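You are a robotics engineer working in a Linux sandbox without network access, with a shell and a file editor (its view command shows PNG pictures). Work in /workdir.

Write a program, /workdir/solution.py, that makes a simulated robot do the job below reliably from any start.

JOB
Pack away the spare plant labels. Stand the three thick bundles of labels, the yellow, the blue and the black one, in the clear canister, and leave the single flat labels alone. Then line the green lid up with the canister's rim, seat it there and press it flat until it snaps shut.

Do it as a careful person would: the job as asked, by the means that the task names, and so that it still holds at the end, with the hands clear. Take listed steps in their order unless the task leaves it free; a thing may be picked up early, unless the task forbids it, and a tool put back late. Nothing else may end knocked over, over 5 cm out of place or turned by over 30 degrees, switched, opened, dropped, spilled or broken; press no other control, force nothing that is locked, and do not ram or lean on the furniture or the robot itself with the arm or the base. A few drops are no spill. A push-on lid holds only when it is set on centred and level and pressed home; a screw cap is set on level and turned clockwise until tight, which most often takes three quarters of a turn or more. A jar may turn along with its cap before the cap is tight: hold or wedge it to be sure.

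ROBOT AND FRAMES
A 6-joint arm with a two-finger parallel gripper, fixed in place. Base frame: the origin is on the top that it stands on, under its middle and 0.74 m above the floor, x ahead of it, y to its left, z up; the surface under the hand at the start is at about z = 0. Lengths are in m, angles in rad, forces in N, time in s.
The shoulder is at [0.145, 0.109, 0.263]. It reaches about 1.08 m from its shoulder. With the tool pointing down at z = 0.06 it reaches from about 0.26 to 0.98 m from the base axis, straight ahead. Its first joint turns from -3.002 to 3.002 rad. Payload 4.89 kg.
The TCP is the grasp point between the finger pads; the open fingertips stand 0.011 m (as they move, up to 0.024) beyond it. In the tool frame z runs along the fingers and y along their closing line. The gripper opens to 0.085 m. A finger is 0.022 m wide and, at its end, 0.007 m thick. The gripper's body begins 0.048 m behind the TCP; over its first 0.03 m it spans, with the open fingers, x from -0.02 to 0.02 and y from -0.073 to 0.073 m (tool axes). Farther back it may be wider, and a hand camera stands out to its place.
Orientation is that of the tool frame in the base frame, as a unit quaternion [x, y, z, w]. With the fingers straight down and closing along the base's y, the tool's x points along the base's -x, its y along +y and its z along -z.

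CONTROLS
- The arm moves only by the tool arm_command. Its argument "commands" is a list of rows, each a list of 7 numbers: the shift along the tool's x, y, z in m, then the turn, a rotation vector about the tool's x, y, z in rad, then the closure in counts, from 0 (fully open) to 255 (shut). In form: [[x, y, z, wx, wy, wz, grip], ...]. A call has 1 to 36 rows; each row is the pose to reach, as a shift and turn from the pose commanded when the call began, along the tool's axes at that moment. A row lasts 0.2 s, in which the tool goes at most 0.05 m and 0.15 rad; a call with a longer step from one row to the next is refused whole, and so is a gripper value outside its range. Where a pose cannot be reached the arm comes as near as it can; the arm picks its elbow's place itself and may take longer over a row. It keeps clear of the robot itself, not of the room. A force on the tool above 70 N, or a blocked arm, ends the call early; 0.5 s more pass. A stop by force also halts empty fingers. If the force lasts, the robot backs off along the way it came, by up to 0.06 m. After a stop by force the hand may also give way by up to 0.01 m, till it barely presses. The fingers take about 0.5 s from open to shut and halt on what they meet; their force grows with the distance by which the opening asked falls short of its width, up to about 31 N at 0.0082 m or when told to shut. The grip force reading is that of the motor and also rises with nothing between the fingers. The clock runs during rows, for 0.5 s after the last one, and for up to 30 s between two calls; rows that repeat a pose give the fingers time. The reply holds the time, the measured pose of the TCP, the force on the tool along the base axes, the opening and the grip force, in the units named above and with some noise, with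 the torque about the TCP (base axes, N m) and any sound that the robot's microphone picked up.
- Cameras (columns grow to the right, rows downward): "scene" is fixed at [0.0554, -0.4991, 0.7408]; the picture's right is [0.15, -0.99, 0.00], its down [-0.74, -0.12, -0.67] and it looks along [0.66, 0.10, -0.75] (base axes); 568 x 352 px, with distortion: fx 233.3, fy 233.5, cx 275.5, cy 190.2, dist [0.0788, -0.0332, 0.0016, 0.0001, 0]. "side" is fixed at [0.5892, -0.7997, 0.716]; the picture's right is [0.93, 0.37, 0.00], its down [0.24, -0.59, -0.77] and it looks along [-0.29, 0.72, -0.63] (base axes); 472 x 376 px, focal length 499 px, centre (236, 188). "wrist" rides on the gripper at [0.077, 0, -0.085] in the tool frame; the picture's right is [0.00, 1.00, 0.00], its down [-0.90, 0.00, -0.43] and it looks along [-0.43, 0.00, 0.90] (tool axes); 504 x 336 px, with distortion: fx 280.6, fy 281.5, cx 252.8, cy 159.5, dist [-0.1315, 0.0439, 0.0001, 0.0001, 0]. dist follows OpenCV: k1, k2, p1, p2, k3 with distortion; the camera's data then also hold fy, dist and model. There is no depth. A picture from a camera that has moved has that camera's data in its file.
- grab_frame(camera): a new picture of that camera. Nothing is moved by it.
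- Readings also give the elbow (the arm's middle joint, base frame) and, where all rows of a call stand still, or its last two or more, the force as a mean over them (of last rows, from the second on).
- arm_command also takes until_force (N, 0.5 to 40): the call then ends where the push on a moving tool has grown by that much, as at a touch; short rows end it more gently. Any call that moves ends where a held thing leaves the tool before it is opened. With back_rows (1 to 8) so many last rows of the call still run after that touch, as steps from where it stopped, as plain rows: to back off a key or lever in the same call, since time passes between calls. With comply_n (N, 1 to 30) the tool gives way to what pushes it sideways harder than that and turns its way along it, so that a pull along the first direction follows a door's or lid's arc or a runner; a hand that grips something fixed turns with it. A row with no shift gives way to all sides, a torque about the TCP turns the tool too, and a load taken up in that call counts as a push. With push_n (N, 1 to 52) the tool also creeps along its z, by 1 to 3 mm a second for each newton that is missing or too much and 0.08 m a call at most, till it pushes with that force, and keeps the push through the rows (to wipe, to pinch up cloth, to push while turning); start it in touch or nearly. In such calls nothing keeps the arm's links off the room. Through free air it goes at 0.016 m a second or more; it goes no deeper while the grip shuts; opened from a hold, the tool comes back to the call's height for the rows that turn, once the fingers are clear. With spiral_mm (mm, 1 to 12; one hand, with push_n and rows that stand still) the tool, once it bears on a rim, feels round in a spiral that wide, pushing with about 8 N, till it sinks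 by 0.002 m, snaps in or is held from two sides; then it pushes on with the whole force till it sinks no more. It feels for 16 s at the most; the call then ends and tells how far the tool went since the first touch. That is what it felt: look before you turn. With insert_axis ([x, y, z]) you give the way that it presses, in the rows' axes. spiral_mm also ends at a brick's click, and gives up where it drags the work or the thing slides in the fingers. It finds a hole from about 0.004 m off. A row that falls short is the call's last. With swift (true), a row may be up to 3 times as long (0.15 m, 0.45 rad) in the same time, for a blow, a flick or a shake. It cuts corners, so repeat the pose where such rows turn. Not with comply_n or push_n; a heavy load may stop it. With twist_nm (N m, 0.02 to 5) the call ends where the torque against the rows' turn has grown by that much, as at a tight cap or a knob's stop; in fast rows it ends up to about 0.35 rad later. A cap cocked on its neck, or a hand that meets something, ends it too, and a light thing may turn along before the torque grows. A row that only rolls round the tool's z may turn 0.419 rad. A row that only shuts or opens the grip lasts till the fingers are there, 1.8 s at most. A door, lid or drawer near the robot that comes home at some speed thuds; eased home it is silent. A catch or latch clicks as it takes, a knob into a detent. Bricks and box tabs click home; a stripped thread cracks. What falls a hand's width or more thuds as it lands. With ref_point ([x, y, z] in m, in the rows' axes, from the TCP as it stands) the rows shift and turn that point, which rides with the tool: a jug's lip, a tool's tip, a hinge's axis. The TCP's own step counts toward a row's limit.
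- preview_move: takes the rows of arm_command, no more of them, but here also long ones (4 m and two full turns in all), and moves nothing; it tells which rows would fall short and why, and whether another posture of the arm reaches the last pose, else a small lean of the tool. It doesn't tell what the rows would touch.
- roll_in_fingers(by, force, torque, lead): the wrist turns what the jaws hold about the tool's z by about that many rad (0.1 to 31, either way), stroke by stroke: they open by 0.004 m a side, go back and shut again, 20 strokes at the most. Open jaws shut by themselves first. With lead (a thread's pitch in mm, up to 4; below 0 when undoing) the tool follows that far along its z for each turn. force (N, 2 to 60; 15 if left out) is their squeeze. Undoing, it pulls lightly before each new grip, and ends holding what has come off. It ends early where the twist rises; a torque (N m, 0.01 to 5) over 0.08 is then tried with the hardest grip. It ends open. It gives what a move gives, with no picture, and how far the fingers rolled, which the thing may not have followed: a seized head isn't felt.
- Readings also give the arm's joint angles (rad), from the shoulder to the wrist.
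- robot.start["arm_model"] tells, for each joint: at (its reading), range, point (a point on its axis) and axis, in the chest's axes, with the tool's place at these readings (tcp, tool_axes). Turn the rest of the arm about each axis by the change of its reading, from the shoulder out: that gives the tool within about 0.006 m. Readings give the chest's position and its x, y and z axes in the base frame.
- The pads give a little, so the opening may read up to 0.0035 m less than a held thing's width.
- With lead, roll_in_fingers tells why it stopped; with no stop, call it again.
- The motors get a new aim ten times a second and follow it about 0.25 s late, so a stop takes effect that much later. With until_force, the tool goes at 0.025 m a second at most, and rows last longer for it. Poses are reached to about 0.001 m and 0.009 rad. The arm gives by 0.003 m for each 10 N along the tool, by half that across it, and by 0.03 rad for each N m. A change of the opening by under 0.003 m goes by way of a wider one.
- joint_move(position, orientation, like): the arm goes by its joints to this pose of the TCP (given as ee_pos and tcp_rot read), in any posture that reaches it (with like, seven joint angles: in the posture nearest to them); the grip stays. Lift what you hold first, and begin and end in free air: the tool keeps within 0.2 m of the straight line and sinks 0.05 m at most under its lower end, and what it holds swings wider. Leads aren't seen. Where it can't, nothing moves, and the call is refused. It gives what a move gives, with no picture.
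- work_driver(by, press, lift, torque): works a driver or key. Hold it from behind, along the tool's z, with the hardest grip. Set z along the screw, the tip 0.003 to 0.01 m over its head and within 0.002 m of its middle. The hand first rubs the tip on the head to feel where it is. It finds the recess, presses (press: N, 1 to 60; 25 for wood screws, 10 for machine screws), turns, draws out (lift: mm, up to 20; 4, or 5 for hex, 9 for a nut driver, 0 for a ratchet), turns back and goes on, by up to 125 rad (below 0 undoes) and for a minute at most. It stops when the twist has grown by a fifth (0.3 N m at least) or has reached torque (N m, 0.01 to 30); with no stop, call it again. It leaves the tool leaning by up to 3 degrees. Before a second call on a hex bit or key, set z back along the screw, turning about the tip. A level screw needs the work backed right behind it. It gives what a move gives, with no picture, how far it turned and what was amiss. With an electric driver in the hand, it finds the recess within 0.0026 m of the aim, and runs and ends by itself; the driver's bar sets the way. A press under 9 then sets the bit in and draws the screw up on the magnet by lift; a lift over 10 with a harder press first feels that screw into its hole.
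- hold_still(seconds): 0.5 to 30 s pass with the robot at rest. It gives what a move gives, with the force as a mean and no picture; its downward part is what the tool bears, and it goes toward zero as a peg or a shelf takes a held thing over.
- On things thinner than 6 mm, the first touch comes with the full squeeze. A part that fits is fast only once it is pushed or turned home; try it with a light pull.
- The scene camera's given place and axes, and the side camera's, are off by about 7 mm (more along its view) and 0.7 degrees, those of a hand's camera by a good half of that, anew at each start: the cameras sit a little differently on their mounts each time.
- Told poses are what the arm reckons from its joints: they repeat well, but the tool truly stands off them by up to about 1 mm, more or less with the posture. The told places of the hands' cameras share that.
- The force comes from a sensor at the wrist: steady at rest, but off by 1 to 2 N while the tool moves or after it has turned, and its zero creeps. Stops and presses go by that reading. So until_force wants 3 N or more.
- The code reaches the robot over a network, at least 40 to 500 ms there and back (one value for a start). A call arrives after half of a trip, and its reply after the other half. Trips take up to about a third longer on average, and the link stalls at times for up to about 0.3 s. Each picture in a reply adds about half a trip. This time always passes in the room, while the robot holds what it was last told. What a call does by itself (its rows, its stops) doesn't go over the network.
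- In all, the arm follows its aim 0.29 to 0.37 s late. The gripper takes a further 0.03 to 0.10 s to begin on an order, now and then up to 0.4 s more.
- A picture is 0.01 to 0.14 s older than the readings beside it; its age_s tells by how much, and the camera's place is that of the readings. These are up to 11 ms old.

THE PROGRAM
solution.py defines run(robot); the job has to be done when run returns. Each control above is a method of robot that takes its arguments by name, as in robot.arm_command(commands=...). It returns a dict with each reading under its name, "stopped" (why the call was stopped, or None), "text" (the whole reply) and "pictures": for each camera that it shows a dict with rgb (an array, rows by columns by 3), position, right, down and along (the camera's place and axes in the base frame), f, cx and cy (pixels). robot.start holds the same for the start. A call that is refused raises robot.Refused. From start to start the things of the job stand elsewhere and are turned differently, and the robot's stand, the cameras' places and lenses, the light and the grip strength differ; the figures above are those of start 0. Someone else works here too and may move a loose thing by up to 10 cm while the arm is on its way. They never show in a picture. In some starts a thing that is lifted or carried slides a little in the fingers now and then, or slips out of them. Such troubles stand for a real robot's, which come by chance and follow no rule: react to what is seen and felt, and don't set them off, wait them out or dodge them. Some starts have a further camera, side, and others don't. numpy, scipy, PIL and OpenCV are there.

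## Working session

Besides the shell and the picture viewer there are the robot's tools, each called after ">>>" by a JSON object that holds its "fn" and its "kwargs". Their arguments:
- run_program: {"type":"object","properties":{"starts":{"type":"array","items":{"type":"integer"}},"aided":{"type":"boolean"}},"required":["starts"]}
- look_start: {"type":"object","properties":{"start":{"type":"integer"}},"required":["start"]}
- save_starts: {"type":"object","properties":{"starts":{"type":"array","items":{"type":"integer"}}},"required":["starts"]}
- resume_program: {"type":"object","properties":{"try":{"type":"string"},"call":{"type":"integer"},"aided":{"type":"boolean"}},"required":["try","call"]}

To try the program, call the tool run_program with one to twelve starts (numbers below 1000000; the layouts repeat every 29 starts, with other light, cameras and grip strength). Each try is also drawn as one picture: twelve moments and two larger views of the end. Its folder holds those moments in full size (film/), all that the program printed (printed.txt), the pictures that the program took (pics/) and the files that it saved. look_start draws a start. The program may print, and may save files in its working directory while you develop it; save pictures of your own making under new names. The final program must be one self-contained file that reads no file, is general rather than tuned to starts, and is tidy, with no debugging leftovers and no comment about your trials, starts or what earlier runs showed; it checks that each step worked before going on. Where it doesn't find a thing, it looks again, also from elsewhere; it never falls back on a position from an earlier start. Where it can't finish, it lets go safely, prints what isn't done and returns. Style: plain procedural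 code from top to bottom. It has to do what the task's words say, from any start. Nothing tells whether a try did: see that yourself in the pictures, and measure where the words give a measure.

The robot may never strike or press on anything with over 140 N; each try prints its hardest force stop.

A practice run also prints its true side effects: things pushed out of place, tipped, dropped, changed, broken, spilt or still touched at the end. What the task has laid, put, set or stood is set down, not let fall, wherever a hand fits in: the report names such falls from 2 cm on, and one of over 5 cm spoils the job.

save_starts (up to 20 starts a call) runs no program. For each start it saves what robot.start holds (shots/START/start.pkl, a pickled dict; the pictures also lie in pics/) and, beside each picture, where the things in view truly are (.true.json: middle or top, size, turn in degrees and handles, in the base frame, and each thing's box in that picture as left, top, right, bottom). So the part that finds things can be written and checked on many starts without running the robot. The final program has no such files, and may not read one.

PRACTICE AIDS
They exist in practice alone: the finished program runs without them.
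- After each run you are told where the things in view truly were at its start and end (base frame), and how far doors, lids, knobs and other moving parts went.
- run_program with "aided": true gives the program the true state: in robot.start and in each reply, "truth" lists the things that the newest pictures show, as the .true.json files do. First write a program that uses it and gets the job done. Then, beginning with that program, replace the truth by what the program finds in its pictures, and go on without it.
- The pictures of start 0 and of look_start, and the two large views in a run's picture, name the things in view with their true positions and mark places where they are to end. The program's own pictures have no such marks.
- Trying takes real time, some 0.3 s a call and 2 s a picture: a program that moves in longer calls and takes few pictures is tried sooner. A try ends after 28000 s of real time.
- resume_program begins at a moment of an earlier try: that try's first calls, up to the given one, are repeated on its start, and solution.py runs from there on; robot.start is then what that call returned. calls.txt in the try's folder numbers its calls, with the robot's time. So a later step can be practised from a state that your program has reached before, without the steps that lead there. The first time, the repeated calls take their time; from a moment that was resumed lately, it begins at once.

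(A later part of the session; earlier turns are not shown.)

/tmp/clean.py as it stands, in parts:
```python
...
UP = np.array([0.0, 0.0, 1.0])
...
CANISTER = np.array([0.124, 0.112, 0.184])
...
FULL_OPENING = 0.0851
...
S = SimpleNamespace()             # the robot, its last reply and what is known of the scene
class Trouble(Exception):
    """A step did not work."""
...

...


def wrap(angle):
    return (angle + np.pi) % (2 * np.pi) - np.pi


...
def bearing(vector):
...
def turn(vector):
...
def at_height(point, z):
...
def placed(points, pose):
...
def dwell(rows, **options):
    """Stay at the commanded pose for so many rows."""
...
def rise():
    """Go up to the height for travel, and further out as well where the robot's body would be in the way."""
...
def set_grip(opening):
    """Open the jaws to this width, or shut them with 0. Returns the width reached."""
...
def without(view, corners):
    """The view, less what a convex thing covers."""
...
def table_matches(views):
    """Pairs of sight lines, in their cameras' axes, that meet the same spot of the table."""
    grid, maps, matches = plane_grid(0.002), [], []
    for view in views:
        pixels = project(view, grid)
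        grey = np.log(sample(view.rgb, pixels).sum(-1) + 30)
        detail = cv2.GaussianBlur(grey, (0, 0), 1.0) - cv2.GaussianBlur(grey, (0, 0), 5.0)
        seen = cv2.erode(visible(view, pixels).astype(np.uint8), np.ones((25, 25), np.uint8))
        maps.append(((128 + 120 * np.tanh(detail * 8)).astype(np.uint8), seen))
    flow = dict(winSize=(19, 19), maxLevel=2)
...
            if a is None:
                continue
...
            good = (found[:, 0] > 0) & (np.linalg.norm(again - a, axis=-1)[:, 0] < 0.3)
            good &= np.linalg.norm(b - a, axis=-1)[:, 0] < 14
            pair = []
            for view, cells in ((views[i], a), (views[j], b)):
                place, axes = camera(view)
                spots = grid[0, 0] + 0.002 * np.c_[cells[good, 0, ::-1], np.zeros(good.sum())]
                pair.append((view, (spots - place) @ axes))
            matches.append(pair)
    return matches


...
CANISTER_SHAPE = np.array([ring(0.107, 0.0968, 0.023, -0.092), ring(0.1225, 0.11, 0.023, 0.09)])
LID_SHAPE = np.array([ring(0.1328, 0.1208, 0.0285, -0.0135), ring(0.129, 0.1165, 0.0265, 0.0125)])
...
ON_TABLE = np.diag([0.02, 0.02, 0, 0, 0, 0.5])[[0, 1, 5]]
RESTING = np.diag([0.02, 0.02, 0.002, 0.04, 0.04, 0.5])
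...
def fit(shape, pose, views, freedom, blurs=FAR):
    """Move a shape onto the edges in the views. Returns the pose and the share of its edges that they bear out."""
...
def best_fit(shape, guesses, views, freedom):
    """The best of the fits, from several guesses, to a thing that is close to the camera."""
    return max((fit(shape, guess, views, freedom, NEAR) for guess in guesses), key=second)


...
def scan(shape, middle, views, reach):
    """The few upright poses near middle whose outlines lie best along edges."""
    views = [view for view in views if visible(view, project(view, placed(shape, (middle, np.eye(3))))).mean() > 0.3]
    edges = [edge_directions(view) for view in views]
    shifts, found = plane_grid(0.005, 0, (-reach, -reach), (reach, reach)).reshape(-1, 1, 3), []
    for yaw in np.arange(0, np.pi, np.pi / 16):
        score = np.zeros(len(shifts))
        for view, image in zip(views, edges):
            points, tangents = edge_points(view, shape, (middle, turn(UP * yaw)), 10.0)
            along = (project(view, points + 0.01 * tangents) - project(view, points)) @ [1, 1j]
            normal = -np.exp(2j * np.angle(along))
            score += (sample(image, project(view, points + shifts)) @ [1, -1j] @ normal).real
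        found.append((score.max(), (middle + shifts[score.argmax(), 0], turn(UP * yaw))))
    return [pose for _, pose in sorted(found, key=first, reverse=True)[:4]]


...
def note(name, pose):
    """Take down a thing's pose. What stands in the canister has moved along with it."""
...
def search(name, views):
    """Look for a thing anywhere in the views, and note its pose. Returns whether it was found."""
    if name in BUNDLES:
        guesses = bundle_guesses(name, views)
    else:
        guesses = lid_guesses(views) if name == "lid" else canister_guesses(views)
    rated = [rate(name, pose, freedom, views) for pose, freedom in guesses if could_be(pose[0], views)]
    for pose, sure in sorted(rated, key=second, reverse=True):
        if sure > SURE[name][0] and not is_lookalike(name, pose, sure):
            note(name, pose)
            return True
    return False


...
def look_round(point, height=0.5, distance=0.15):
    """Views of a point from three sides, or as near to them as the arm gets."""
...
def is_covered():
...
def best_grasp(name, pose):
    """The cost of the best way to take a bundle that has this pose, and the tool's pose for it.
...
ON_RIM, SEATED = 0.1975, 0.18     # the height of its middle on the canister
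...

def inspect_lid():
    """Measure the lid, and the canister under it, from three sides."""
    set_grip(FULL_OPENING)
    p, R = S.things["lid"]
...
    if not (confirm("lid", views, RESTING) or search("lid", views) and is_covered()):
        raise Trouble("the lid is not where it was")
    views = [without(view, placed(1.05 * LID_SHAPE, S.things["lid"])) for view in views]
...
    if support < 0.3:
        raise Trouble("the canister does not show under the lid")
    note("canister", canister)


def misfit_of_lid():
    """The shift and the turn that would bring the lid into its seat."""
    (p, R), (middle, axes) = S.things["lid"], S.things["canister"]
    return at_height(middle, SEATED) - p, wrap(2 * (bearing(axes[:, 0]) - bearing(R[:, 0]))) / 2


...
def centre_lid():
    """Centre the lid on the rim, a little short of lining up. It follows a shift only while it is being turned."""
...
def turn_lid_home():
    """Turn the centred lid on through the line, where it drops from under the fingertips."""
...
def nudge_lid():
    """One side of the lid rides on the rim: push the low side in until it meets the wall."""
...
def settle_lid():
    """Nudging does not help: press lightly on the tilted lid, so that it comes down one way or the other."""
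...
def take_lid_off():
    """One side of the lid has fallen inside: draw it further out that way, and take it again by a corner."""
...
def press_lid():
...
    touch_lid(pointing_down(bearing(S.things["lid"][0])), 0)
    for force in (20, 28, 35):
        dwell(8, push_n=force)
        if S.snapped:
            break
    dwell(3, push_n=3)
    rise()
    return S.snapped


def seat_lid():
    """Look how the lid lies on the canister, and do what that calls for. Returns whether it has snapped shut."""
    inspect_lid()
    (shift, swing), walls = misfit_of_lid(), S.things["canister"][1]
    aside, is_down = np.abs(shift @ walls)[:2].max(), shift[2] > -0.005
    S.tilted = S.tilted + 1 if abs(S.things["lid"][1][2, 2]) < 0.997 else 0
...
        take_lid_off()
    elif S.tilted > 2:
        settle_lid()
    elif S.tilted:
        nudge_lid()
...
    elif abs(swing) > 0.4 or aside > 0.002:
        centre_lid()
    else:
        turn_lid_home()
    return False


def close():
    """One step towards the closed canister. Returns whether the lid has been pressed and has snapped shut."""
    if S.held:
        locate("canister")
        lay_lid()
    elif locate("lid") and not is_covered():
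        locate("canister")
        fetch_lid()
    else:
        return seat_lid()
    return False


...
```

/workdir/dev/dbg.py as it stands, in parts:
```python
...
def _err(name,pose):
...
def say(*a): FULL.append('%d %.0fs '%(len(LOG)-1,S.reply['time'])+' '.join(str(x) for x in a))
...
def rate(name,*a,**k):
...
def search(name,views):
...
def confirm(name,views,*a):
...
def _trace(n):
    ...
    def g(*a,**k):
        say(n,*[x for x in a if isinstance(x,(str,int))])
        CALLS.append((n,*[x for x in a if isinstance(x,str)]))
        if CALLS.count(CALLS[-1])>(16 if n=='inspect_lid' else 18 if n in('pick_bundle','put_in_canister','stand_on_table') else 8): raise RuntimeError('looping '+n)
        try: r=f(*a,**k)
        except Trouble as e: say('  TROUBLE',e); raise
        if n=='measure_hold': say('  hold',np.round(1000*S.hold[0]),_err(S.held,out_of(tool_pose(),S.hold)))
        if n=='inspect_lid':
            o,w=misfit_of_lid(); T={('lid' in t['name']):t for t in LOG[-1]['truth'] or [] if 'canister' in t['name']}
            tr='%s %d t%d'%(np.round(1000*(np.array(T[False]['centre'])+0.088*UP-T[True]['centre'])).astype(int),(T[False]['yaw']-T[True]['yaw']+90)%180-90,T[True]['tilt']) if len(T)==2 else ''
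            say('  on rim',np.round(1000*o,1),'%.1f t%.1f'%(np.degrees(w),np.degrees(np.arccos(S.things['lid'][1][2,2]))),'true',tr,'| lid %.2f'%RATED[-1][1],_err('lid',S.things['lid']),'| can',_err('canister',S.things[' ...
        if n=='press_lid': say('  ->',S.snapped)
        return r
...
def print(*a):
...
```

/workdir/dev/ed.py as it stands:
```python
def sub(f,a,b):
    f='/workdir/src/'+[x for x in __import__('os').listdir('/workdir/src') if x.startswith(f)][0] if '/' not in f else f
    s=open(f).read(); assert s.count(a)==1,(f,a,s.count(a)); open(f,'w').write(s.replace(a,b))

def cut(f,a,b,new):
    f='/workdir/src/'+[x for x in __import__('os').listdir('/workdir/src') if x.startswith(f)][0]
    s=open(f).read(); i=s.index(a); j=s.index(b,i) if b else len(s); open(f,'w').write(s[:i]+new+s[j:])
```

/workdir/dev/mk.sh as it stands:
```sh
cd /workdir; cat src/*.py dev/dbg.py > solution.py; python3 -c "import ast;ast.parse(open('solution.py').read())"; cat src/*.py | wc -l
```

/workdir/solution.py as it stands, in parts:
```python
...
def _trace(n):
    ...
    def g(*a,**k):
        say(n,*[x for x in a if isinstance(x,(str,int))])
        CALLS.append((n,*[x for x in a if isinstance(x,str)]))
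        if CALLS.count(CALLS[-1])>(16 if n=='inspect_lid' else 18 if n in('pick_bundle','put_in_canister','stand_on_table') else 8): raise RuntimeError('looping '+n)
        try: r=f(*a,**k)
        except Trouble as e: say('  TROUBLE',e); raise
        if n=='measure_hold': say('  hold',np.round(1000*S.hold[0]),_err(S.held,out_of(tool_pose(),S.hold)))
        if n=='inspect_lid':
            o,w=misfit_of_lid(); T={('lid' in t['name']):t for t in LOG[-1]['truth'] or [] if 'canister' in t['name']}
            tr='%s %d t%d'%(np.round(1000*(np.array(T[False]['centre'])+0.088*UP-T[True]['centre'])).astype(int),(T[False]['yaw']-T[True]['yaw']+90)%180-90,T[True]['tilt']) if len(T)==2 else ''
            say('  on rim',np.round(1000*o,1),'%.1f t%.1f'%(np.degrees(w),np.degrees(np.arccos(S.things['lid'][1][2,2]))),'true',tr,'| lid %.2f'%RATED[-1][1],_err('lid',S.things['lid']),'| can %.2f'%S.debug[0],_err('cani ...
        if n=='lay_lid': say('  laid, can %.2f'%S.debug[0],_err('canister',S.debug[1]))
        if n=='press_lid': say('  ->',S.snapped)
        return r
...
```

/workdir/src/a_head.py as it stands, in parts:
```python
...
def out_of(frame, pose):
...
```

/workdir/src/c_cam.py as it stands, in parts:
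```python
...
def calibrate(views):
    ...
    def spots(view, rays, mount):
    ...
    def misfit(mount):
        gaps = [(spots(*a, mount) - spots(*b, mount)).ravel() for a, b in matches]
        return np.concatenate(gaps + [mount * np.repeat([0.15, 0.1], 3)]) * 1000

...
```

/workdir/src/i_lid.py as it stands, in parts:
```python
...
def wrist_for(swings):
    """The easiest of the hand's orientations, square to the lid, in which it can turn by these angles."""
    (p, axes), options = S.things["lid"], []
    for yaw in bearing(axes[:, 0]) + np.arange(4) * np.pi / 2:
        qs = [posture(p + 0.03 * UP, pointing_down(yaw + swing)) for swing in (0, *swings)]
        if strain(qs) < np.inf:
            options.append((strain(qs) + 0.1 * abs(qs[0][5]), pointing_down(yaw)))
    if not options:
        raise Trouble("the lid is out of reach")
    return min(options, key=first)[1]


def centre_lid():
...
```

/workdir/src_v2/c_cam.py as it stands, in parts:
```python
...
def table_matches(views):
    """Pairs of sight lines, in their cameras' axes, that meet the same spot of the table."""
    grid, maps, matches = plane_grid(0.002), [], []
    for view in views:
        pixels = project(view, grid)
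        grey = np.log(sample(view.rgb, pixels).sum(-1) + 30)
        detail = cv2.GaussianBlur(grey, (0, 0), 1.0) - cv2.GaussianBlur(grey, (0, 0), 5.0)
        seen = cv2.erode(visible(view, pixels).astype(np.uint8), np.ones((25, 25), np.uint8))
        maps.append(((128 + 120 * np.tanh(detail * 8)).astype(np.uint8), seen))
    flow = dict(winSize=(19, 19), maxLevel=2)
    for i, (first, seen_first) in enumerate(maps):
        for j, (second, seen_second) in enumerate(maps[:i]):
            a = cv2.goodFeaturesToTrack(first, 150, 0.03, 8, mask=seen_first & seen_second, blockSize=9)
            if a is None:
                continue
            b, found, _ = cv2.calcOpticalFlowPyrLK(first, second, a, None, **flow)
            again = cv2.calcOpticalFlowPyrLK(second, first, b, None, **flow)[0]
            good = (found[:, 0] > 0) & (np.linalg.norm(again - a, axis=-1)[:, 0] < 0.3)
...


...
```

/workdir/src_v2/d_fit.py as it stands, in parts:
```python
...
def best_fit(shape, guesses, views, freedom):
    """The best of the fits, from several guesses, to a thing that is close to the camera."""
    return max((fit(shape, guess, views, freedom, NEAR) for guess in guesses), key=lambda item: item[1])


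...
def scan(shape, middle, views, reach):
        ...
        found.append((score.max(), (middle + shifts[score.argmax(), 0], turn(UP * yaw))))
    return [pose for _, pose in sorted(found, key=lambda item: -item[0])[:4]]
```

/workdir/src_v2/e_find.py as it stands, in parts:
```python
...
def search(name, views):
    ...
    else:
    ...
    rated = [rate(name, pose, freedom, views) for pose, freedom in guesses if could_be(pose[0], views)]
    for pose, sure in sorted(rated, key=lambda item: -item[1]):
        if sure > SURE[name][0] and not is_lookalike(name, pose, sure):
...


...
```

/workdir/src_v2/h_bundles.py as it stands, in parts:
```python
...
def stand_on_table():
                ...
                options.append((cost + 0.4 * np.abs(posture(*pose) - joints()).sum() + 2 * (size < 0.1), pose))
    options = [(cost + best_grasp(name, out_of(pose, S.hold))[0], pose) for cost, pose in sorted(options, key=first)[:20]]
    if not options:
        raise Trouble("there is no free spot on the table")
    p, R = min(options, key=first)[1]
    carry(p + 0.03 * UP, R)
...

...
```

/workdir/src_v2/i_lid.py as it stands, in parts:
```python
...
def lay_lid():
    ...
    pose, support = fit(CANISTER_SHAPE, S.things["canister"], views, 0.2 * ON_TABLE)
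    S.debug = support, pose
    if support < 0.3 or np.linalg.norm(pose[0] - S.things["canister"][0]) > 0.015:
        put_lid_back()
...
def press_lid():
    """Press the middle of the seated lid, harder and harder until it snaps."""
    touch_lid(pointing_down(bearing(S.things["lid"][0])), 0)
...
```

```bash
cd /workdir && grep -n "S.debug\|lambda item\|S.tilted" src/*.py && python3 - <<'E'
exec(open('dev/ed.py').read())
sub('a_','''def wrap(angle):''','''def second(option):
    return option[1]


def wrap(angle):''')
sub('d_','''guesses), key=lambda item: item[1])''','''guesses), key=second)''')
sub('d_','''sorted(found, key=lambda item: -item[0])[:4]''','''sorted(found, key=first, reverse=True)[:4]''')
sub('e_','''sorted(rated, key=lambda item: -item[1])''','''sorted(rated, key=second, reverse=True)''')
sub('c_','''    for i, (first, seen_first) in enumerate(maps):
        for j, (second, seen_second) in enumerate(maps[:i]):
            a = cv2.goodFeaturesToTrack(first, 150, 0.03, 8, mask=seen_first & seen_second, blockSize=9)
            if a is None:
                continue
            b, found, _ = cv2.calcOpticalFlowPyrLK(first, second, a, None, **flow)
            again = cv2.calcOpticalFlowPyrLK(second, first, b, None, **flow)[0]''','''    for i, (one, seen_in_one) in enumerate(maps):
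        for j, (other, seen_in_other) in enumerate(maps[:i]):
            a = cv2.goodFeaturesToTrack(one, 150, 0.03, 8, mask=seen_in_one & seen_in_other, blockSize=9)
            if a is None:
                continue
            b, found, _ = cv2.calcOpticalFlowPyrLK(one, other, a, None, **flow)
            again = cv2.calcOpticalFlowPyrLK(other, one, b, None, **flow)[0]''')
sub('i_','''    S.debug = support, pose
''','')
cut('i_','def inspect_lid():','def misfit_of_lid','''def inspect_lid():
    """Measure the lid, and the canister under it, from three sides."""
    set_grip(FULL_OPENING)
    p, R = S.things["lid"]
    views = look_round(p, 0.465, 0.22)
    guesses = [(p, R)] + [(at_height(p, z), turn(UP * bearing(R[:, 0]))) for z in (ON_RIM, SEATED)]
    note("lid", max((rate("lid", guess, RESTING, views) for guess in guesses), key=second)[0])
    if not (confirm("lid", views, RESTING) or search("lid", views) and is_covered()):
        raise Trouble("the lid is not where it was")
    views = [without(view, placed(1.05 * LID_SHAPE, S.things["lid"])) for view in views]
    below = at_height(S.things["lid"][0], CANISTER[2] / 2)
    guesses = [S.last["canister"], *scan(CANISTER_SHAPE, below, views, 0.04)]
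    canister, support = max((fit(CANISTER_SHAPE, guess, views, ON_TABLE) for guess in guesses), key=second)
    if support < 0.3:
        raise Trouble("the canister does not show under the lid")
    note("canister", canister)


''')
cut('i_','    aside, is_down = np.abs','def close','''    aside, is_down = np.abs(shift @ walls)[:2].max(), shift[2] > -0.005
    S.tilted = S.tilted + 1 if abs(S.things["lid"][1][2, 2]) < 0.997 else 0
    if is_down and aside > 0.006:
        take_lid_off()
    elif S.tilted > 2:
        settle_lid()
    elif S.tilted:
        nudge_lid()
    elif is_down:
        return press_lid()
    elif abs(swing) > 0.4 or aside > 0.002:
        centre_lid()
    else:
        turn_lid_home()
    return False


''')
sub('i_','''"""Press the middle of the seated lid, harder and harder until it snaps."""''','''"""Press the middle of the seated lid, harder and harder until it snaps. Returns whether it did."""''')
sub('i_','''    dwell(3, push_n=3)
    rise()
''','''    dwell(3, push_n=3)
    rise()
    return S.snapped
''')
s=open('dev/dbg.py').read()
s=s.replace("'| can %.2f'%S.debug[0],","'| can',").replace("        if n=='lay_lid': say('  laid, can %.2f'%S.debug[0],_err('canister',S.debug[1]))\n","")
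open('dev/dbg.py','w').write(s)
E
cat src/*.py > /tmp/clean.py; awk 'length>120{print FILENAME": "FNR": "length}' src/*.py; python3 - <<'E'
import ast,re,collections
s=open('/tmp/clean.py').read(); t=ast.parse(s)
loads=collections.Counter(n.id for n in ast.walk(t) if isinstance(n,ast.Name) and isinstance(n.ctx,ast.Load))
defs=[]
for n in t.body:
    if isinstance(n,(ast.FunctionDef,ast.ClassDef)): defs.append(n.name)
    elif isinstance(n,ast.Assign): defs+=[x.id for tt in n.targets for x in ast.walk(tt) if isinstance(x,ast.Name)]
    elif isinstance(n,(ast.Import,ast.ImportFrom)): defs+=[a.asname or a.name for a in n.names]
print('unused',[d for d in defs if not loads[d]]); print('dups',[d for d,c in collections.Counter(defs).items() if c>1])
for f in t.body:
    if isinstance(f,ast.FunctionDef):
        st={n.id for n in ast.walk(f) if isinstance(n,ast.Name) and isinstance(n.ctx,ast.Store)}|{a.arg for a in f.args.args}
        ld={n.id for n in ast.walk(f) if isinstance(n,ast.Name) and isinstance(n.ctx,ast.Load)}
        u=st-ld-{'_'}; sh=st&set(defs)
        if u or sh: print(f.name,'unused',u,'shadows',sh)
print(collections.Counter(re.findall(r'\bS\.(\w+)',s)))
E
```

```text
src/d_fit.py:89:    return max((fit(shape, guess, views, freedom, NEAR) for guess in guesses), key=lambda item: item[1])
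src/d_fit.py:113:    return [pose for _, pose in sorted(found, key=lambda item: -item[0])[:4]]
src/e_find.py:152:    for pose, sure in sorted(rated, key=lambda item: -item[1]):
src/i_lid.py:172:    S.debug = support, pose
src/i_lid.py:192:    canister, support = max((fit(CANISTER_SHAPE, guess, views, ON_TABLE) for guess in guesses), key=lambda item: item[1])
src/i_lid.py:193:    S.debug = support, canister
src/i_lid.py:292:    S.tilted = S.tilted + 1 if abs(S.things["lid"][1][2, 2]) < 0.997 else 0
src/i_lid.py:295:    elif S.tilted > 2:
src/i_lid.py:297:    elif S.tilted:
src/j_run.py:45:    S.robot, S.reply, S.grip, S.held, S.tilted, S.snapped = robot, robot.start, 0, None, 0, False
src/h_bundles.py: 99: 122
unused ['run']
dups []
calibrate unused set() shadows {'gaps'}
Counter({'things': 61, 'held': 18, 'hold': 13, 'table': 12, 'reply': 11, 'last': 11, 'arm': 10, 'robot': 6, 'perch': 6, 'bare': 5, 'tilted': 5, 'snapped': 4, 'grip': 4, 'mount': 4, 'first': 4, 'heights': 4, 'tried': 4, 'troubles': 4, 'wood': 3, 'edges': 3, 'first_views': 2, 'wide_heights': 2})
```

```bash
cd /workdir && python3 - <<'E'
exec(open('dev/ed.py').read())
sub('c_','''        gaps = [(spots(*a, mount) - spots(*b, mount)).ravel() for a, b in matches]
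        return np.concatenate(gaps + ''','''        apart = [(spots(*a, mount) - spots(*b, mount)).ravel() for a, b in matches]
        return np.concatenate(apart + ''')
sub('h_','''    options = [(cost + best_grasp(name, out_of(pose, S.hold))[0], pose) for cost, pose in sorted(options, key=first)[:20]]
    if not options:
        raise Trouble("there is no free spot on the table")
''','''    if not options:
        raise Trouble("there is no free spot on the table")
    easiest = sorted(options, key=first)[:20]
    options = [(cost + best_grasp(name, out_of(pose, S.hold))[0], pose) for cost, pose in easiest]
''')
E
rm -rf src_v3; cp -r src src_v3; sh dev/mk.sh
```

```text
1476
```

>>> {"fn": "run_program", "kwargs": {"starts": [110,23,13,112,113,114], "aided": true}}

```text
start 110: the program ran to its end; ended at 483 s after 275 calls; force stops 0; side effects: none; picture: runs/081_start110/film.png
truly, at the start (base frame, m): bundle of plant labels middle [0.311, 0.41, 0.069], turned 27.0 degrees; label canister middle [0.588, 0.191, 0.092], turned -58.0 degrees; bundle of plant labels middle [0.556, 0.074, 0.069], turned 170.0 degrees; bundle of plant labels middle [0.354, 0.051, 0.069], turned 8.0 degrees
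truly, at the end (base frame, m): bundle of plant labels middle [0.614, 0.207, 0.073], turned 33.0 degrees; label canister middle [0.589, 0.191, 0.092], turned -57.0 degrees; bundle of plant labels middle [0.565, 0.175, 0.073], turned -147.0 degrees; bundle of plant labels middle [0.59, 0.191, 0.073], turned 33.0 degrees; canister lid middle [0.589, 0.191, 0.179], turned -58.0 degrees; garden marker middle [0.708, 0.346, 0.009], turned -139.0 degrees; plant label middle [0.414, 0.251, 0.001], turned -137.0 degrees; marker cap middle [0.673, 0.387, 0.01], turned -139.0 degrees; seed packet middle [0.537, -0.012, 0.001], turned 41.0 degrees; plant label middle [0.387, 0.272, 0.001], turned -130.0 degrees; soil block middle [0.759, -0.027, 0.026], turned -139.0 degrees; wooden dibber middle [0.514, 0.419, 0.007], turned -51.0 degrees
truly, parts that move: soil blocker plunger slides from 0 (shut) to 53 (open) mm: -0 at the start, -0 to -0 on the way, -0 at the end
Done: the three bundles stand in the canister, and its lid has snapped shut.

start 23: the program ran to its end; ended at 548 s after 331 calls; force stops 0; side effects: none; picture: runs/081_start23/film.png
truly, at the start (base frame, m): bundle of plant labels middle [0.311, 0.41, 0.069], turned 27.0 degrees; label canister middle [0.588, 0.191, 0.092], turned -58.0 degrees; bundle of plant labels middle [0.556, 0.074, 0.069], turned 170.0 degrees; bundle of plant labels middle [0.354, 0.051, 0.069], turned 8.0 degrees
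truly, at the end (base frame, m): bundle of plant labels middle [0.614, 0.207, 0.073], turned 33.0 degrees; label canister middle [0.589, 0.191, 0.092], turned -57.0 degrees; bundle of plant labels middle [0.564, 0.176, 0.073], turned -147.0 degrees; bundle of plant labels middle [0.589, 0.192, 0.073], turned 33.0 degrees; canister lid middle [0.589, 0.191, 0.179], turned -58.0 degrees; garden marker middle [0.708, 0.346, 0.009], turned -139.0 degrees; plant label middle [0.414, 0.251, 0.001], turned -137.0 degrees; marker cap middle [0.673, 0.387, 0.01], turned -139.0 degrees; seed packet middle [0.537, -0.012, 0.001], turned 41.0 degrees; plant label middle [0.387, 0.272, 0.001], turned -130.0 degrees; soil block middle [0.759, -0.026, 0.026], turned -139.0 degrees; soil block middle [0.805, 0.013, 0.026], turned -140.0 degrees; wooden dibber middle [0.514, 0.419, 0.007], turned -51.0 degrees
truly, parts that move: soil blocker plunger slides from 0 (shut) to 53 (open) mm: -0 at the start, -0 to -0 on the way, -0 at the end; plant mister trigger turns from 0 (shut) to 20 (open) degrees: -0 at the start, -0 to -0 on the way, -0 at the end
the lid is not where it was
Done: the three bundles stand in the canister, and its lid has snapped shut.

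start 13: the program ran to its end; ended at 549 s after 320 calls; force stops 0; side effects: none; picture: runs/081_start13/film.png
truly, at the start (base frame, m): bundle of plant labels middle [0.55, -0.344, 0.069], turned 91.0 degrees; label canister middle [0.279, -0.41, 0.092], turned 39.0 degrees; bundle of plant labels middle [0.154, -0.273, 0.069], turned 29.0 degrees; bundle of plant labels middle [0.405, -0.136, 0.069], turned 64.0 degrees; canister lid middle [0.523, -0.113, 0.014], turned 135.0 degrees
truly, at the end (base frame, m): bundle of plant labels middle [0.298, -0.433, 0.073], turned 129.0 degrees; label canister middle [0.279, -0.411, 0.092], turned 39.0 degrees; bundle of plant labels middle [0.263, -0.388, 0.073], turned 129.0 degrees; bundle of plant labels middle [0.279, -0.412, 0.073], turned -52.0 degrees; canister lid middle [0.279, -0.411, 0.179], turned 38.0 degrees; plant label middle [0.322, -0.343, 0.001], turned 133.0 degrees; plant label middle [0.342, -0.317, 0.001], turned 140.0 degrees; plant label middle [0.363, -0.291, 0.001], turned 133.0 degrees; plant label middle [0.383, -0.264, 0.001], turned 138.0 degrees; wooden dibber middle [0.483, -0.452, 0.007], turned -128.0 degrees; seed packet middle [0.059, -0.466, 0.001], turned -49.0 degrees
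truly, parts that move: plant mister trigger turns from 0 (shut) to 20 (open) degrees: -0 at the start, -0 to -0 on the way, -0 at the end
the yellow bundle slipped out
Done: the three bundles stand in the canister, and its lid has snapped shut.

start 112: the program ran to its end; ended at 403 s after 245 calls; force stops 0; side effects: none; picture: runs/081_start112/film.png
truly, at the start (base frame, m): bundle of plant labels middle [0.408, -0.385, 0.069], turned -164.0 degrees; label canister middle [0.363, -0.545, 0.092], turned -129.0 degrees; bundle of plant labels middle [0.243, -0.335, 0.069], turned 47.0 degrees; bundle of plant labels middle [0.44, -0.045, 0.069], turned -113.0 degrees
truly, at the end (base frame, m): bundle of plant labels middle [0.385, -0.564, 0.073], turned 141.0 degrees; label canister middle [0.363, -0.546, 0.092], turned -129.0 degrees; bundle of plant labels middle [0.343, -0.529, 0.073], turned 141.0 degrees; bundle of plant labels middle [0.364, -0.546, 0.073], turned 142.0 degrees; canister lid middle [0.363, -0.546, 0.179], turned -130.0 degrees; garden marker middle [0.452, -0.602, 0.009], turned 131.0 degrees; marker cap middle [0.493, -0.567, 0.01], turned 131.0 degrees; seed packet middle [0.405, -0.75, 0.02], turned 140.0 degrees; wooden dibber middle [0.525, -0.408, 0.007], turned -141.0 degrees; plant label middle [0.357, -0.308, 0.001], turned 133.0 degrees
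truly, parts that move: plant mister trigger turns from 0 (shut) to 20 (open) degrees: -0 at the start, -0 to -0 on the way, -0 at the end; soil blocker plunger slides from 0 (shut) to 53 (open) mm: -0 at the start, -0 to -0 on the way, -0 at the end
Done: the three bundles stand in the canister, and its lid has snapped shut.

start 113: the program ran to its end; ended at 546 s after 299 calls; force stops 0; side effects: none; picture: runs/081_start113/film.png
truly, at the start (base frame, m): bundle of plant labels middle [0.653, -0.159, 0.069], turned -45.0 degrees; label canister middle [0.289, -0.469, 0.092], turned 99.0 degrees; bundle of plant labels middle [0.359, -0.322, 0.069], turned 54.0 degrees; bundle of plant labels middle [0.409, -0.119, 0.069], turned -179.0 degrees
truly, at the end (base frame, m): bundle of plant labels middle [0.317, -0.461, 0.073], turned -171.0 degrees; label canister middle [0.289, -0.467, 0.092], turned 99.0 degrees; bundle of plant labels middle [0.261, -0.471, 0.073], turned 9.0 degrees; bundle of plant labels middle [0.289, -0.466, 0.073], turned -170.0 degrees; canister lid middle [0.289, -0.467, 0.179], turned 100.0 degrees; seed packet middle [0.129, -0.395, 0.001], turned -49.0 degrees; soil block middle [0.115, -0.618, 0.026], turned 131.0 degrees; soil block middle [0.154, -0.663, 0.026], turned 130.0 degrees; garden marker middle [0.487, -0.567, 0.009], turned 131.0 degrees; soil block middle [0.189, -0.703, 0.026], turned 132.0 degrees; plant label middle [0.392, -0.272, 0.001], turned 133.0 degrees; marker cap middle [0.528, -0.532, 0.01], turned 131.0 degrees
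truly, parts that move: plant mister trigger turns from 0 (shut) to 20 (open) degrees: -0 at the start, -0 to -0 on the way, -0 at the end
Done: the three bundles stand in the canister, and its lid has snapped shut.

start 114: the program ran to its end; ended at 529 s after 265 calls; force stops 0; side effects: none; picture: runs/081_start114/film.png
truly, at the start (base frame, m): bundle of plant labels middle [0.626, -0.305, 0.069], turned 46.0 degrees; label canister middle [0.363, -0.514, 0.092], turned 98.0 degrees; bundle of plant labels middle [0.218, -0.471, 0.069], turned 54.0 degrees; bundle of plant labels middle [0.526, -0.25, 0.069], turned -46.0 degrees; plant label middle [0.398, -0.255, 0.001], turned 133.0 degrees; plant label middle [0.378, -0.281, 0.001], turned 140.0 degrees; plant label middle [0.419, -0.229, 0.001], turned 138.0 degrees; plant label middle [0.357, -0.308, 0.001], turned 133.0 degrees
truly, at the end (base frame, m): bundle of plant labels middle [0.394, -0.511, 0.073], turned 8.0 degrees; label canister middle [0.363, -0.515, 0.092], turned 98.0 degrees; bundle of plant labels middle [0.338, -0.519, 0.073], turned 8.0 degrees; bundle of plant labels middle [0.366, -0.515, 0.073], turned 8.0 degrees; canister lid middle [0.363, -0.515, 0.179], turned -81.0 degrees; garden marker middle [0.452, -0.602, 0.009], turned 131.0 degrees; marker cap middle [0.493, -0.567, 0.01], turned 131.0 degrees; wooden dibber middle [0.525, -0.408, 0.007], turned -141.0 degrees; plant label middle [0.357, -0.308, 0.001], turned 133.0 degrees; seed packet middle [0.405, -0.75, 0.02], turned 140.0 degrees; plant label middle [0.378, -0.281, 0.001], turned 140.0 degrees
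truly, parts that move: plant mister trigger turns from 0 (shut) to 20 (open) degrees: -0 at the start, -0 to -0 on the way, -0 at the end
Done: the three bundles stand in the canister, and its lid has snapped shut.
```

```bash
cd /workdir && cat src/*.py > solution.py && python3 -c "import ast;ast.parse(open('solution.py').read())" && grep -n -i -E "debug|truth|pickle|open\(" solution.py; tail -c 300 solution.py | cat -A | tail -4; md5sum solution.py
```

```text
    if missing or not persist(close):$
        print("Not done: the lid is not snapped shut.")$
    else:$
        print("Done: the three bundles stand in the canister, and its lid has snapped shut.")$
e16ff46cf71c78a5bc1e7ae792f8d231  solution.py
```

>>> {"fn": "run_program", "kwargs": {"starts": [1000,1001,1002,1003,1004,1005,1006,1007,1008,1009,1010,1011]}}

```text
start 1000: the program ran to its end; ended at 501 s after 270 calls; force stops 0; side effects: none; picture: runs/082_start1000/film.png
truly, at the start (base frame, m): bundle of plant labels middle [0.683, -0.294, 0.069], turned 90.0 degrees; label canister middle [0.369, -0.547, 0.092], turned -126.0 degrees; bundle of plant labels middle [0.197, -0.501, 0.069], turned 167.0 degrees; bundle of plant labels middle [0.291, -0.236, 0.069], turned 175.0 degrees; canister lid middle [0.523, -0.113, 0.014], turned 135.0 degrees
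truly, at the end (base frame, m): bundle of plant labels middle [0.395, -0.564, 0.073], turned 144.0 degrees; label canister middle [0.369, -0.548, 0.092], turned -125.0 degrees; bundle of plant labels middle [0.348, -0.532, 0.073], turned 145.0 degrees; bundle of plant labels middle [0.372, -0.548, 0.073], turned 144.0 degrees; canister lid middle [0.369, -0.548, 0.179], turned -126.0 degrees; marker cap middle [0.457, -0.603, 0.01], turned 131.0 degrees; garden marker middle [0.416, -0.638, 0.009], turned 131.0 degrees; wooden dibber middle [0.49, -0.443, 0.007], turned -141.0 degrees; plant label middle [0.322, -0.343, 0.001], turned 133.0 degrees; seed packet middle [0.37, -0.786, 0.02], turned 140.0 degrees; plant label middle [0.342, -0.317, 0.001], turned 140.0 degrees
truly, parts that move: plant mister trigger turns from 0 (shut) to 20 (open) degrees: -0 at the start, -0 to -0 on the way, -0 at the end
Done: the three bundles stand in the canister, and its lid has snapped shut.

start 1001: the program ran to its end; ended at 491 s after 239 calls; force stops 0; side effects: none; picture: runs/082_start1001/film.png
truly, at the start (base frame, m): bundle of plant labels middle [0.455, -0.091, 0.069], turned 151.0 degrees; label canister middle [0.45, -0.435, 0.092], turned 26.0 degrees; bundle of plant labels middle [0.31, -0.267, 0.069], turned -28.0 degrees; bundle of plant labels middle [0.571, -0.221, 0.069], turned -10.0 degrees; plant label middle [0.392, -0.272, 0.001], turned 133.0 degrees; plant label middle [0.413, -0.246, 0.001], turned 140.0 degrees; plant label middle [0.433, -0.22, 0.001], turned 133.0 degrees; plant label middle [0.454, -0.194, 0.001], turned 138.0 degrees
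truly, at the end (base frame, m): bundle of plant labels middle [0.463, -0.463, 0.073], turned 115.0 degrees; label canister middle [0.451, -0.436, 0.092], turned 25.0 degrees; bundle of plant labels middle [0.439, -0.41, 0.073], turned -65.0 degrees; bundle of plant labels middle [0.45, -0.435, 0.073], turned -65.0 degrees; canister lid middle [0.451, -0.436, 0.179], turned 24.0 degrees; marker cap middle [0.528, -0.532, 0.01], turned 131.0 degrees; wooden dibber middle [0.56, -0.373, 0.007], turned -141.0 degrees; garden marker middle [0.487, -0.567, 0.009], turned 131.0 degrees; plant label middle [0.392, -0.272, 0.001], turned 133.0 degrees; plant label middle [0.413, -0.246, 0.001], turned 140.0 degrees; plant label middle [0.433, -0.22, 0.001], turned 133.0 degrees
truly, parts that move: plant mister trigger turns from 0 (shut) to 20 (open) degrees: -0 at the start, -0 to -0 on the way, -0 at the end
Done: the three bundles stand in the canister, and its lid has snapped shut.

start 1002: the program ran to its end; ended at 461 s after 270 calls; force stops 0; side effects: none; picture: runs/082_start1002/film.png
truly, at the start (base frame, m): bundle of plant labels middle [0.646, -0.484, 0.069], turned -41.0 degrees; label canister middle [0.306, -0.528, 0.092], turned -148.0 degrees; bundle of plant labels middle [0.33, -0.386, 0.069], turned 156.0 degrees; bundle of plant labels middle [0.332, -0.18, 0.069], turned -65.0 degrees; soil block middle [0.115, -0.618, 0.026], turned 131.0 degrees; soil block middle [0.078, -0.649, 0.026], turned 131.0 degrees; soil block middle [0.04, -0.679, 0.026], turned 131.0 degrees; seed tray middle [0.016, -0.639, 0.032], turned 131.0 degrees; soil blocker plunger middle [-0.166, -0.364, 0.107], slid to -0.0 (shut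 0.0, open 0.053); soil block middle [0.004, -0.71, 0.026], turned 131.0 degrees; soil block middle [0.117, -0.694, 0.026], turned 132.0 degrees; soil block middle [0.154, -0.663, 0.026], turned 130.0 degrees; soil block middle [0.08, -0.725, 0.026], turned 130.0 degrees; soil blocker middle [-0.166, -0.364, 0.087], turned -137.0 degrees
truly, at the end (base frame, m): bundle of plant labels middle [0.322, -0.554, 0.073], turned -59.0 degrees; label canister middle [0.306, -0.529, 0.092], turned -148.0 degrees; bundle of plant labels middle [0.293, -0.505, 0.073], turned 122.0 degrees; bundle of plant labels middle [0.307, -0.53, 0.073], turned -59.0 degrees; canister lid middle [0.306, -0.529, 0.179], turned -148.0 degrees; soil block middle [0.154, -0.663, 0.026], turned 130.0 degrees; garden marker middle [0.487, -0.567, 0.009], turned 131.0 degrees; soil block middle [0.189, -0.703, 0.026], turned 132.0 degrees; soil block middle [0.115, -0.618, 0.026], turned 131.0 degrees; soil block middle [0.225, -0.744, 0.026], turned 131.0 degrees; marker cap middle [0.528, -0.532, 0.01], turned 131.0 degrees; soil block middle [0.117, -0.694, 0.026], turned 132.0 degrees; seed packet middle [0.441, -0.715, 0.02], turned 140.0 degrees; soil block middle [0.153, -0.735, 0.026], turned 131.0 degrees; soil block middle [0.078, -0.649, 0.026], turned 131.0 degrees; seed packet middle [0.129, -0.395, 0.001], turned -49.0 degrees
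truly, parts that move: soil blocker plunger slides from 0 (shut) to 53 (open) mm: -0 at the start, -0 to -0 on the way, -0 at the end; plant mister trigger turns from 0 (shut) to 20 (open) degrees: -0 at the start, -0 to -0 on the way, -0 at the end
the yellow bundle is not where it was
Done: the three bundles stand in the canister, and its lid has snapped shut.

start 1003: the program ran to its end; ended at 521 s after 262 calls; force stops 0; side effects: none; picture: runs/082_start1003/film.png
truly, at the start (base frame, m): bundle of plant labels middle [0.684, -0.256, 0.069], turned -134.0 degrees; label canister middle [0.42, -0.431, 0.092], turned -157.0 degrees; bundle of plant labels middle [0.286, -0.251, 0.069], turned 59.0 degrees; bundle of plant labels middle [0.334, -0.069, 0.069], turned 126.0 degrees
truly, at the end (base frame, m): bundle of plant labels middle [0.432, -0.459, 0.073], turned 113.0 degrees; label canister middle [0.42, -0.432, 0.092], turned -158.0 degrees; bundle of plant labels middle [0.409, -0.405, 0.073], turned 112.0 degrees; bundle of plant labels middle [0.419, -0.432, 0.073], turned 113.0 degrees; canister lid middle [0.42, -0.432, 0.179], turned 22.0 degrees; marker cap middle [0.528, -0.532, 0.01], turned 131.0 degrees; garden marker middle [0.487, -0.567, 0.009], turned 131.0 degrees; wooden dibber middle [0.56, -0.373, 0.007], turned -141.0 degrees; plant label middle [0.392, -0.272, 0.001], turned 133.0 degrees; plant label middle [0.413, -0.246, 0.001], turned 140.0 degrees; plant label middle [0.433, -0.22, 0.001], turned 133.0 degrees; plant label middle [0.454, -0.194, 0.001], turned 138.0 degrees
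truly, parts that move: plant mister trigger turns from 0 (shut) to 20 (open) degrees: -0 at the start, -0 to -0 on the way, -0 at the end
Done: the three bundles stand in the canister, and its lid has snapped shut.

start 1004: the program ran to its end; ended at 462 s after 267 calls; force stops 0; side effects: none; picture: runs/082_start1004/film.png
truly, at the start (base frame, m): bundle of plant labels middle [0.77, -0.295, 0.069], turned -8.0 degrees; label canister middle [0.416, -0.436, 0.092], turned -5.0 degrees; bundle of plant labels middle [0.211, -0.337, 0.069], turned -12.0 degrees; bundle of plant labels middle [0.451, -0.154, 0.069], turned 38.0 degrees; soil block middle [0.115, -0.618, 0.026], turned 131.0 degrees; seed packet middle [0.129, -0.395, 0.001], turned -49.0 degrees; soil block middle [0.078, -0.649, 0.026], turned 131.0 degrees; soil blocker plunger middle [-0.166, -0.364, 0.107], slid to -0.0 (shut 0.0, open 0.053); soil block middle [0.154, -0.663, 0.026], turned 130.0 degrees; seed tray middle [0.016, -0.639, 0.032], turned 131.0 degrees; soil blocker middle [-0.166, -0.364, 0.087], turned -137.0 degrees
truly, at the end (base frame, m): bundle of plant labels middle [0.414, -0.467, 0.073], turned -95.0 degrees; label canister middle [0.417, -0.437, 0.092], turned -5.0 degrees; bundle of plant labels middle [0.418, -0.407, 0.073], turned 85.0 degrees; bundle of plant labels middle [0.416, -0.435, 0.073], turned 85.0 degrees; canister lid middle [0.417, -0.437, 0.179], turned -4.0 degrees; marker cap middle [0.528, -0.532, 0.01], turned 131.0 degrees; garden marker middle [0.487, -0.567, 0.009], turned 131.0 degrees; wooden dibber middle [0.56, -0.373, 0.007], turned -141.0 degrees; plant label middle [0.392, -0.272, 0.001], turned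 133.0 degrees; plant label middle [0.413, -0.246, 0.001], turned 140.0 degrees; plant label middle [0.433, -0.22, 0.001], turned 133.0 degrees
truly, parts that move: soil blocker plunger slides from 0 (shut) to 53 (open) mm: -0 at the start, -0 to -0 on the way, -0 at the end; plant mister trigger turns from 0 (shut) to 20 (open) degrees: -0 at the start, -0 to -0 on the way, -0 at the end
Done: the three bundles stand in the canister, and its lid has snapped shut.

start 1005: the program ran to its end; ended at 444 s after 243 calls; force stops 0; side effects: none; picture: runs/082_start1005/film.png
truly, at the start (base frame, m): bundle of plant labels middle [0.412, -0.141, 0.069], turned 122.0 degrees; label canister middle [0.272, -0.542, 0.092], turned 75.0 degrees; bundle of plant labels middle [0.211, -0.274, 0.069], turned -7.0 degrees; bundle of plant labels middle [0.496, -0.274, 0.069], turned 133.0 degrees; soil block middle [0.154, -0.663, 0.026], turned 130.0 degrees
truly, at the end (base frame, m): bundle of plant labels middle [0.3, -0.55, 0.073], turned 166.0 degrees; label canister middle [0.272, -0.543, 0.092], turned 76.0 degrees; bundle of plant labels middle [0.243, -0.535, 0.073], turned -15.0 degrees; bundle of plant labels middle [0.271, -0.542, 0.073], turned 165.0 degrees; canister lid middle [0.272, -0.543, 0.179], turned -103.0 degrees; soil block middle [0.154, -0.663, 0.026], turned 130.0 degrees; soil block middle [0.115, -0.618, 0.026], turned 131.0 degrees; soil block middle [0.189, -0.703, 0.026], turned 132.0 degrees; soil block middle [0.225, -0.744, 0.026], turned 131.0 degrees; soil block middle [0.117, -0.694, 0.026], turned 132.0 degrees; soil block middle [0.078, -0.649, 0.026], turned 131.0 degrees; soil block middle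 [0.153, -0.735, 0.026], turned 131.0 degrees; garden marker middle [0.487, -0.567, 0.009], turned 131.0 degrees; seed packet middle [0.129, -0.395, 0.001], turned -49.0 degrees; soil block middle [0.188, -0.775, 0.026], turned 132.0 degrees; soil block middle [0.08, -0.725, 0.026], turned 130.0 degrees
truly, parts that move: soil blocker plunger slides from 0 (shut) to 53 (open) mm: -0 at the start, -0 to -0 on the way, -0 at the end
Done: the three bundles stand in the canister, and its lid has snapped shut.

start 1006: the program ran to its end; ended at 533 s after 283 calls; force stops 0; side effects: none; picture: runs/082_start1006/film.png
truly, at the start (base frame, m): bundle of plant labels middle [0.718, -0.162, 0.069], turned -65.0 degrees; label canister middle [0.324, -0.542, 0.092], turned -58.0 degrees; bundle of plant labels middle [0.285, -0.23, 0.069], turned -8.0 degrees; bundle of plant labels middle [0.31, -0.18, 0.069], turned -6.0 degrees
truly, at the end (base frame, m): bundle of plant labels middle [0.349, -0.526, 0.073], turned -147.0 degrees; label canister middle [0.324, -0.542, 0.092], turned -58.0 degrees; bundle of plant labels middle [0.301, -0.556, 0.073], turned 31.0 degrees; bundle of plant labels middle [0.326, -0.542, 0.073], turned 32.0 degrees; canister lid middle [0.324, -0.542, 0.179], turned 121.0 degrees; garden marker middle [0.487, -0.567, 0.009], turned 131.0 degrees; soil block middle [0.154, -0.663, 0.026], turned 130.0 degrees; soil block middle [0.189, -0.703, 0.026], turned 132.0 degrees; soil block middle [0.115, -0.618, 0.026], turned 131.0 degrees; soil block middle [0.225, -0.744, 0.026], turned 131.0 degrees; marker cap middle [0.528, -0.532, 0.01], turned 131.0 degrees; seed packet middle [0.441, -0.715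, 0.02], turned 140.0 degrees; soil block middle [0.117, -0.694, 0.026], turned 132.0 degrees; soil block middle [0.153, -0.735, 0.026], turned 131.0 degrees; seed packet middle [0.382, -0.758, 0.003], turned 79.0 degrees; soil block middle [0.078, -0.649, 0.026], turned 131.0 degrees
truly, parts that move: plant mister trigger turns from 0 (shut) to 20 (open) degrees: -0 at the start, -0 to -0 on the way, -0 at the end
the lid did not follow the fingers
Done: the three bundles stand in the canister, and its lid has snapped shut.

start 1007: the program ran to its end; ended at 478 s after 244 calls; force stops 0; side effects: none; picture: runs/082_start1007/film.png
truly, at the start (base frame, m): bundle of plant labels middle [0.674, -0.158, 0.069], turned 70.0 degrees; label canister middle [0.318, -0.393, 0.092], turned -155.0 degrees; bundle of plant labels middle [0.204, -0.235, 0.069], turned -120.0 degrees; bundle of plant labels middle [0.38, -0.086, 0.069], turned 141.0 degrees
truly, at the end (base frame, m): bundle of plant labels middle [0.329, -0.424, 0.073], turned -66.0 degrees; label canister middle [0.317, -0.394, 0.092], turned -155.0 degrees; bundle of plant labels middle [0.306, -0.373, 0.073], turned -64.0 degrees; bundle of plant labels middle [0.319, -0.399, 0.073], turned 115.0 degrees; canister lid middle [0.317, -0.394, 0.18], turned 24.0 degrees; plant label middle [0.392, -0.272, 0.001], turned 133.0 degrees; plant label middle [0.413, -0.246, 0.001], turned 140.0 degrees; seed packet middle [0.129, -0.395, 0.001], turned -49.0 degrees; plant label middle [0.433, -0.22, 0.001], turned 133.0 degrees; garden marker middle [0.487, -0.567, 0.009], turned 131.0 degrees; marker cap middle [0.528, -0.532, 0.01], turned 131.0 degrees; plant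 label middle [0.454, -0.194, 0.001], turned 138.0 degrees
truly, parts that move: plant mister trigger turns from 0 (shut) to 20 (open) degrees: -0 at the start, -0 to -0 on the way, -0 at the end; soil blocker plunger slides from 0 (shut) to 53 (open) mm: -0 at the start, -0 to -0 on the way, -0 at the end
Done: the three bundles stand in the canister, and its lid has snapped shut.

start 1008: the program ran to its end; ended at 484 s after 268 calls; force stops 0; side effects: none; picture: runs/082_start1008/film.png
truly, at the start (base frame, m): bundle of plant labels middle [0.716, -0.081, 0.069], turned 104.0 degrees; label canister middle [0.387, -0.471, 0.092], turned 38.0 degrees; bundle of plant labels middle [0.202, -0.237, 0.069], turned 168.0 degrees; bundle of plant labels middle [0.376, -0.085, 0.069], turned 19.0 degrees
truly, at the end (base frame, m): bundle of plant labels middle [0.406, -0.495, 0.073], turned 127.0 degrees; label canister middle [0.387, -0.471, 0.092], turned 37.0 degrees; bundle of plant labels middle [0.371, -0.449, 0.073], turned 128.0 degrees; bundle of plant labels middle [0.387, -0.472, 0.073], turned -52.0 degrees; canister lid middle [0.387, -0.471, 0.18], turned -142.0 degrees; garden marker middle [0.487, -0.567, 0.009], turned 131.0 degrees; wooden dibber middle [0.56, -0.373, 0.007], turned -141.0 degrees; plant label middle [0.392, -0.272, 0.001], turned 133.0 degrees; plant label middle [0.413, -0.246, 0.001], turned 140.0 degrees; seed packet middle [0.441, -0.715, 0.02], turned 140.0 degrees
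truly, parts that move: soil blocker plunger slides from 0 (shut) to 53 (open) mm: -0 at the start, -0 to -0 on the way, -0 at the end
Done: the three bundles stand in the canister, and its lid has snapped shut.

start 1009: the program ran to its end; ended at 641 s after 300 calls; force stops 0; side effects: none; picture: runs/082_start1009/film.png
truly, at the start (base frame, m): bundle of plant labels middle [0.311, 0.41, 0.069], turned 27.0 degrees; label canister middle [0.588, 0.191, 0.092], turned -58.0 degrees; bundle of plant labels middle [0.556, 0.074, 0.069], turned 170.0 degrees; bundle of plant labels middle [0.354, 0.051, 0.069], turned 8.0 degrees; canister lid middle [0.184, 0.453, 0.014], turned -135.0 degrees; plant label middle [0.335, 0.313, 0.001], turned -132.0 degrees; plant label middle [0.361, 0.292, 0.001], turned -137.0 degrees; plant label middle [0.387, 0.272, 0.001], turned -130.0 degrees
truly, at the end (base frame, m): bundle of plant labels middle [0.613, 0.21, 0.073], turned 33.0 degrees; label canister middle [0.588, 0.191, 0.092], turned -58.0 degrees; bundle of plant labels middle [0.565, 0.179, 0.073], turned -148.0 degrees; bundle of plant labels middle [0.591, 0.195, 0.073], turned 33.0 degrees; canister lid middle [0.588, 0.191, 0.179], turned -57.0 degrees; garden marker middle [0.708, 0.346, 0.009], turned -139.0 degrees; plant label middle [0.414, 0.251, 0.001], turned -137.0 degrees; marker cap middle [0.673, 0.387, 0.01], turned -139.0 degrees; seed packet middle [0.537, -0.012, 0.001], turned 41.0 degrees; plant label middle [0.387, 0.272, 0.001], turned -130.0 degrees; soil block middle [0.759, -0.026, 0.026], turned -139.0 degrees; wooden dibber middle [0.514, 0.419, 0.007], turned -51.0 degrees
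truly, parts that move: soil blocker plunger slides from 0 (shut) to 53 (open) mm: -0 at the start, -0 to -0 on the way, -0 at the end
Done: the three bundles stand in the canister, and its lid has snapped shut.

start 1010: the program ran to its end; ended at 450 s after 242 calls; force stops 0; side effects: none; picture: runs/082_start1010/film.png
truly, at the start (base frame, m): bundle of plant labels middle [0.438, -0.107, 0.069], turned -49.0 degrees; label canister middle [0.299, -0.305, 0.092], turned -151.0 degrees; bundle of plant labels middle [0.214, -0.415, 0.069], turned 34.0 degrees; bundle of plant labels middle [0.332, -0.057, 0.069], turned 157.0 degrees
truly, at the end (base frame, m): bundle of plant labels middle [0.313, -0.332, 0.073], turned -61.0 degrees; label canister middle [0.299, -0.306, 0.092], turned -151.0 degrees; bundle of plant labels middle [0.284, -0.279, 0.073], turned 119.0 degrees; bundle of plant labels middle [0.295, -0.305, 0.073], turned 119.0 degrees; canister lid middle [0.299, -0.306, 0.179], turned 29.0 degrees; plant label middle [0.392, -0.272, 0.001], turned 133.0 degrees; plant label middle [0.413, -0.246, 0.001], turned 140.0 degrees; plant label middle [0.433, -0.22, 0.001], turned 133.0 degrees; plant label middle [0.454, -0.194, 0.001], turned 138.0 degrees; seed packet middle [0.129, -0.395, 0.001], turned -49.0 degrees
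truly, parts that move: plant mister trigger turns from 0 (shut) to 20 (open) degrees: -0 at the start, -0 to -0 on the way, -0 at the end
Done: the three bundles stand in the canister, and its lid has snapped shut.

start 1011: the program ran to its end; ended at 566 s after 321 calls; force stops 0; side effects: none; picture: runs/082_start1011/film.png
truly, at the start (base frame, m): bundle of plant labels middle [0.408, -0.385, 0.069], turned -164.0 degrees; label canister middle [0.363, -0.545, 0.092], turned -129.0 degrees; bundle of plant labels middle [0.243, -0.335, 0.069], turned 47.0 degrees; bundle of plant labels middle [0.44, -0.045, 0.069], turned -113.0 degrees; soil blocker plunger middle [-0.201, -0.399, 0.107], slid to -0.0 (shut 0.0, open 0.053); seed packet middle [0.094, -0.431, 0.001], turned -49.0 degrees; soil blocker middle [-0.202, -0.4, 0.087], turned -137.0 degrees
truly, at the end (base frame, m): bundle of plant labels middle [0.382, -0.564, 0.073], turned 141.0 degrees; label canister middle [0.363, -0.546, 0.092], turned -129.0 degrees; bundle of plant labels middle [0.34, -0.528, 0.073], turned -39.0 degrees; bundle of plant labels middle [0.36, -0.544, 0.073], turned 141.0 degrees; canister lid middle [0.363, -0.546, 0.179], turned -129.0 degrees; garden marker middle [0.452, -0.602, 0.009], turned 131.0 degrees; seed packet middle [0.405, -0.75, 0.02], turned 140.0 degrees; wooden dibber middle [0.525, -0.408, 0.007], turned -141.0 degrees; plant label middle [0.357, -0.308, 0.001], turned 133.0 degrees
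truly, parts that move: soil blocker plunger slides from 0 (shut) to 53 (open) mm: -0 at the start, -0 to -0 on the way, -0 at the end; plant mister trigger turns from 0 (shut) to 20 (open) degrees: -0 at the start, -0 to -0 on the way, -0 at the end
the black bundle slipped out
Done: the three bundles stand in the canister, and its lid has snapped shut.
```

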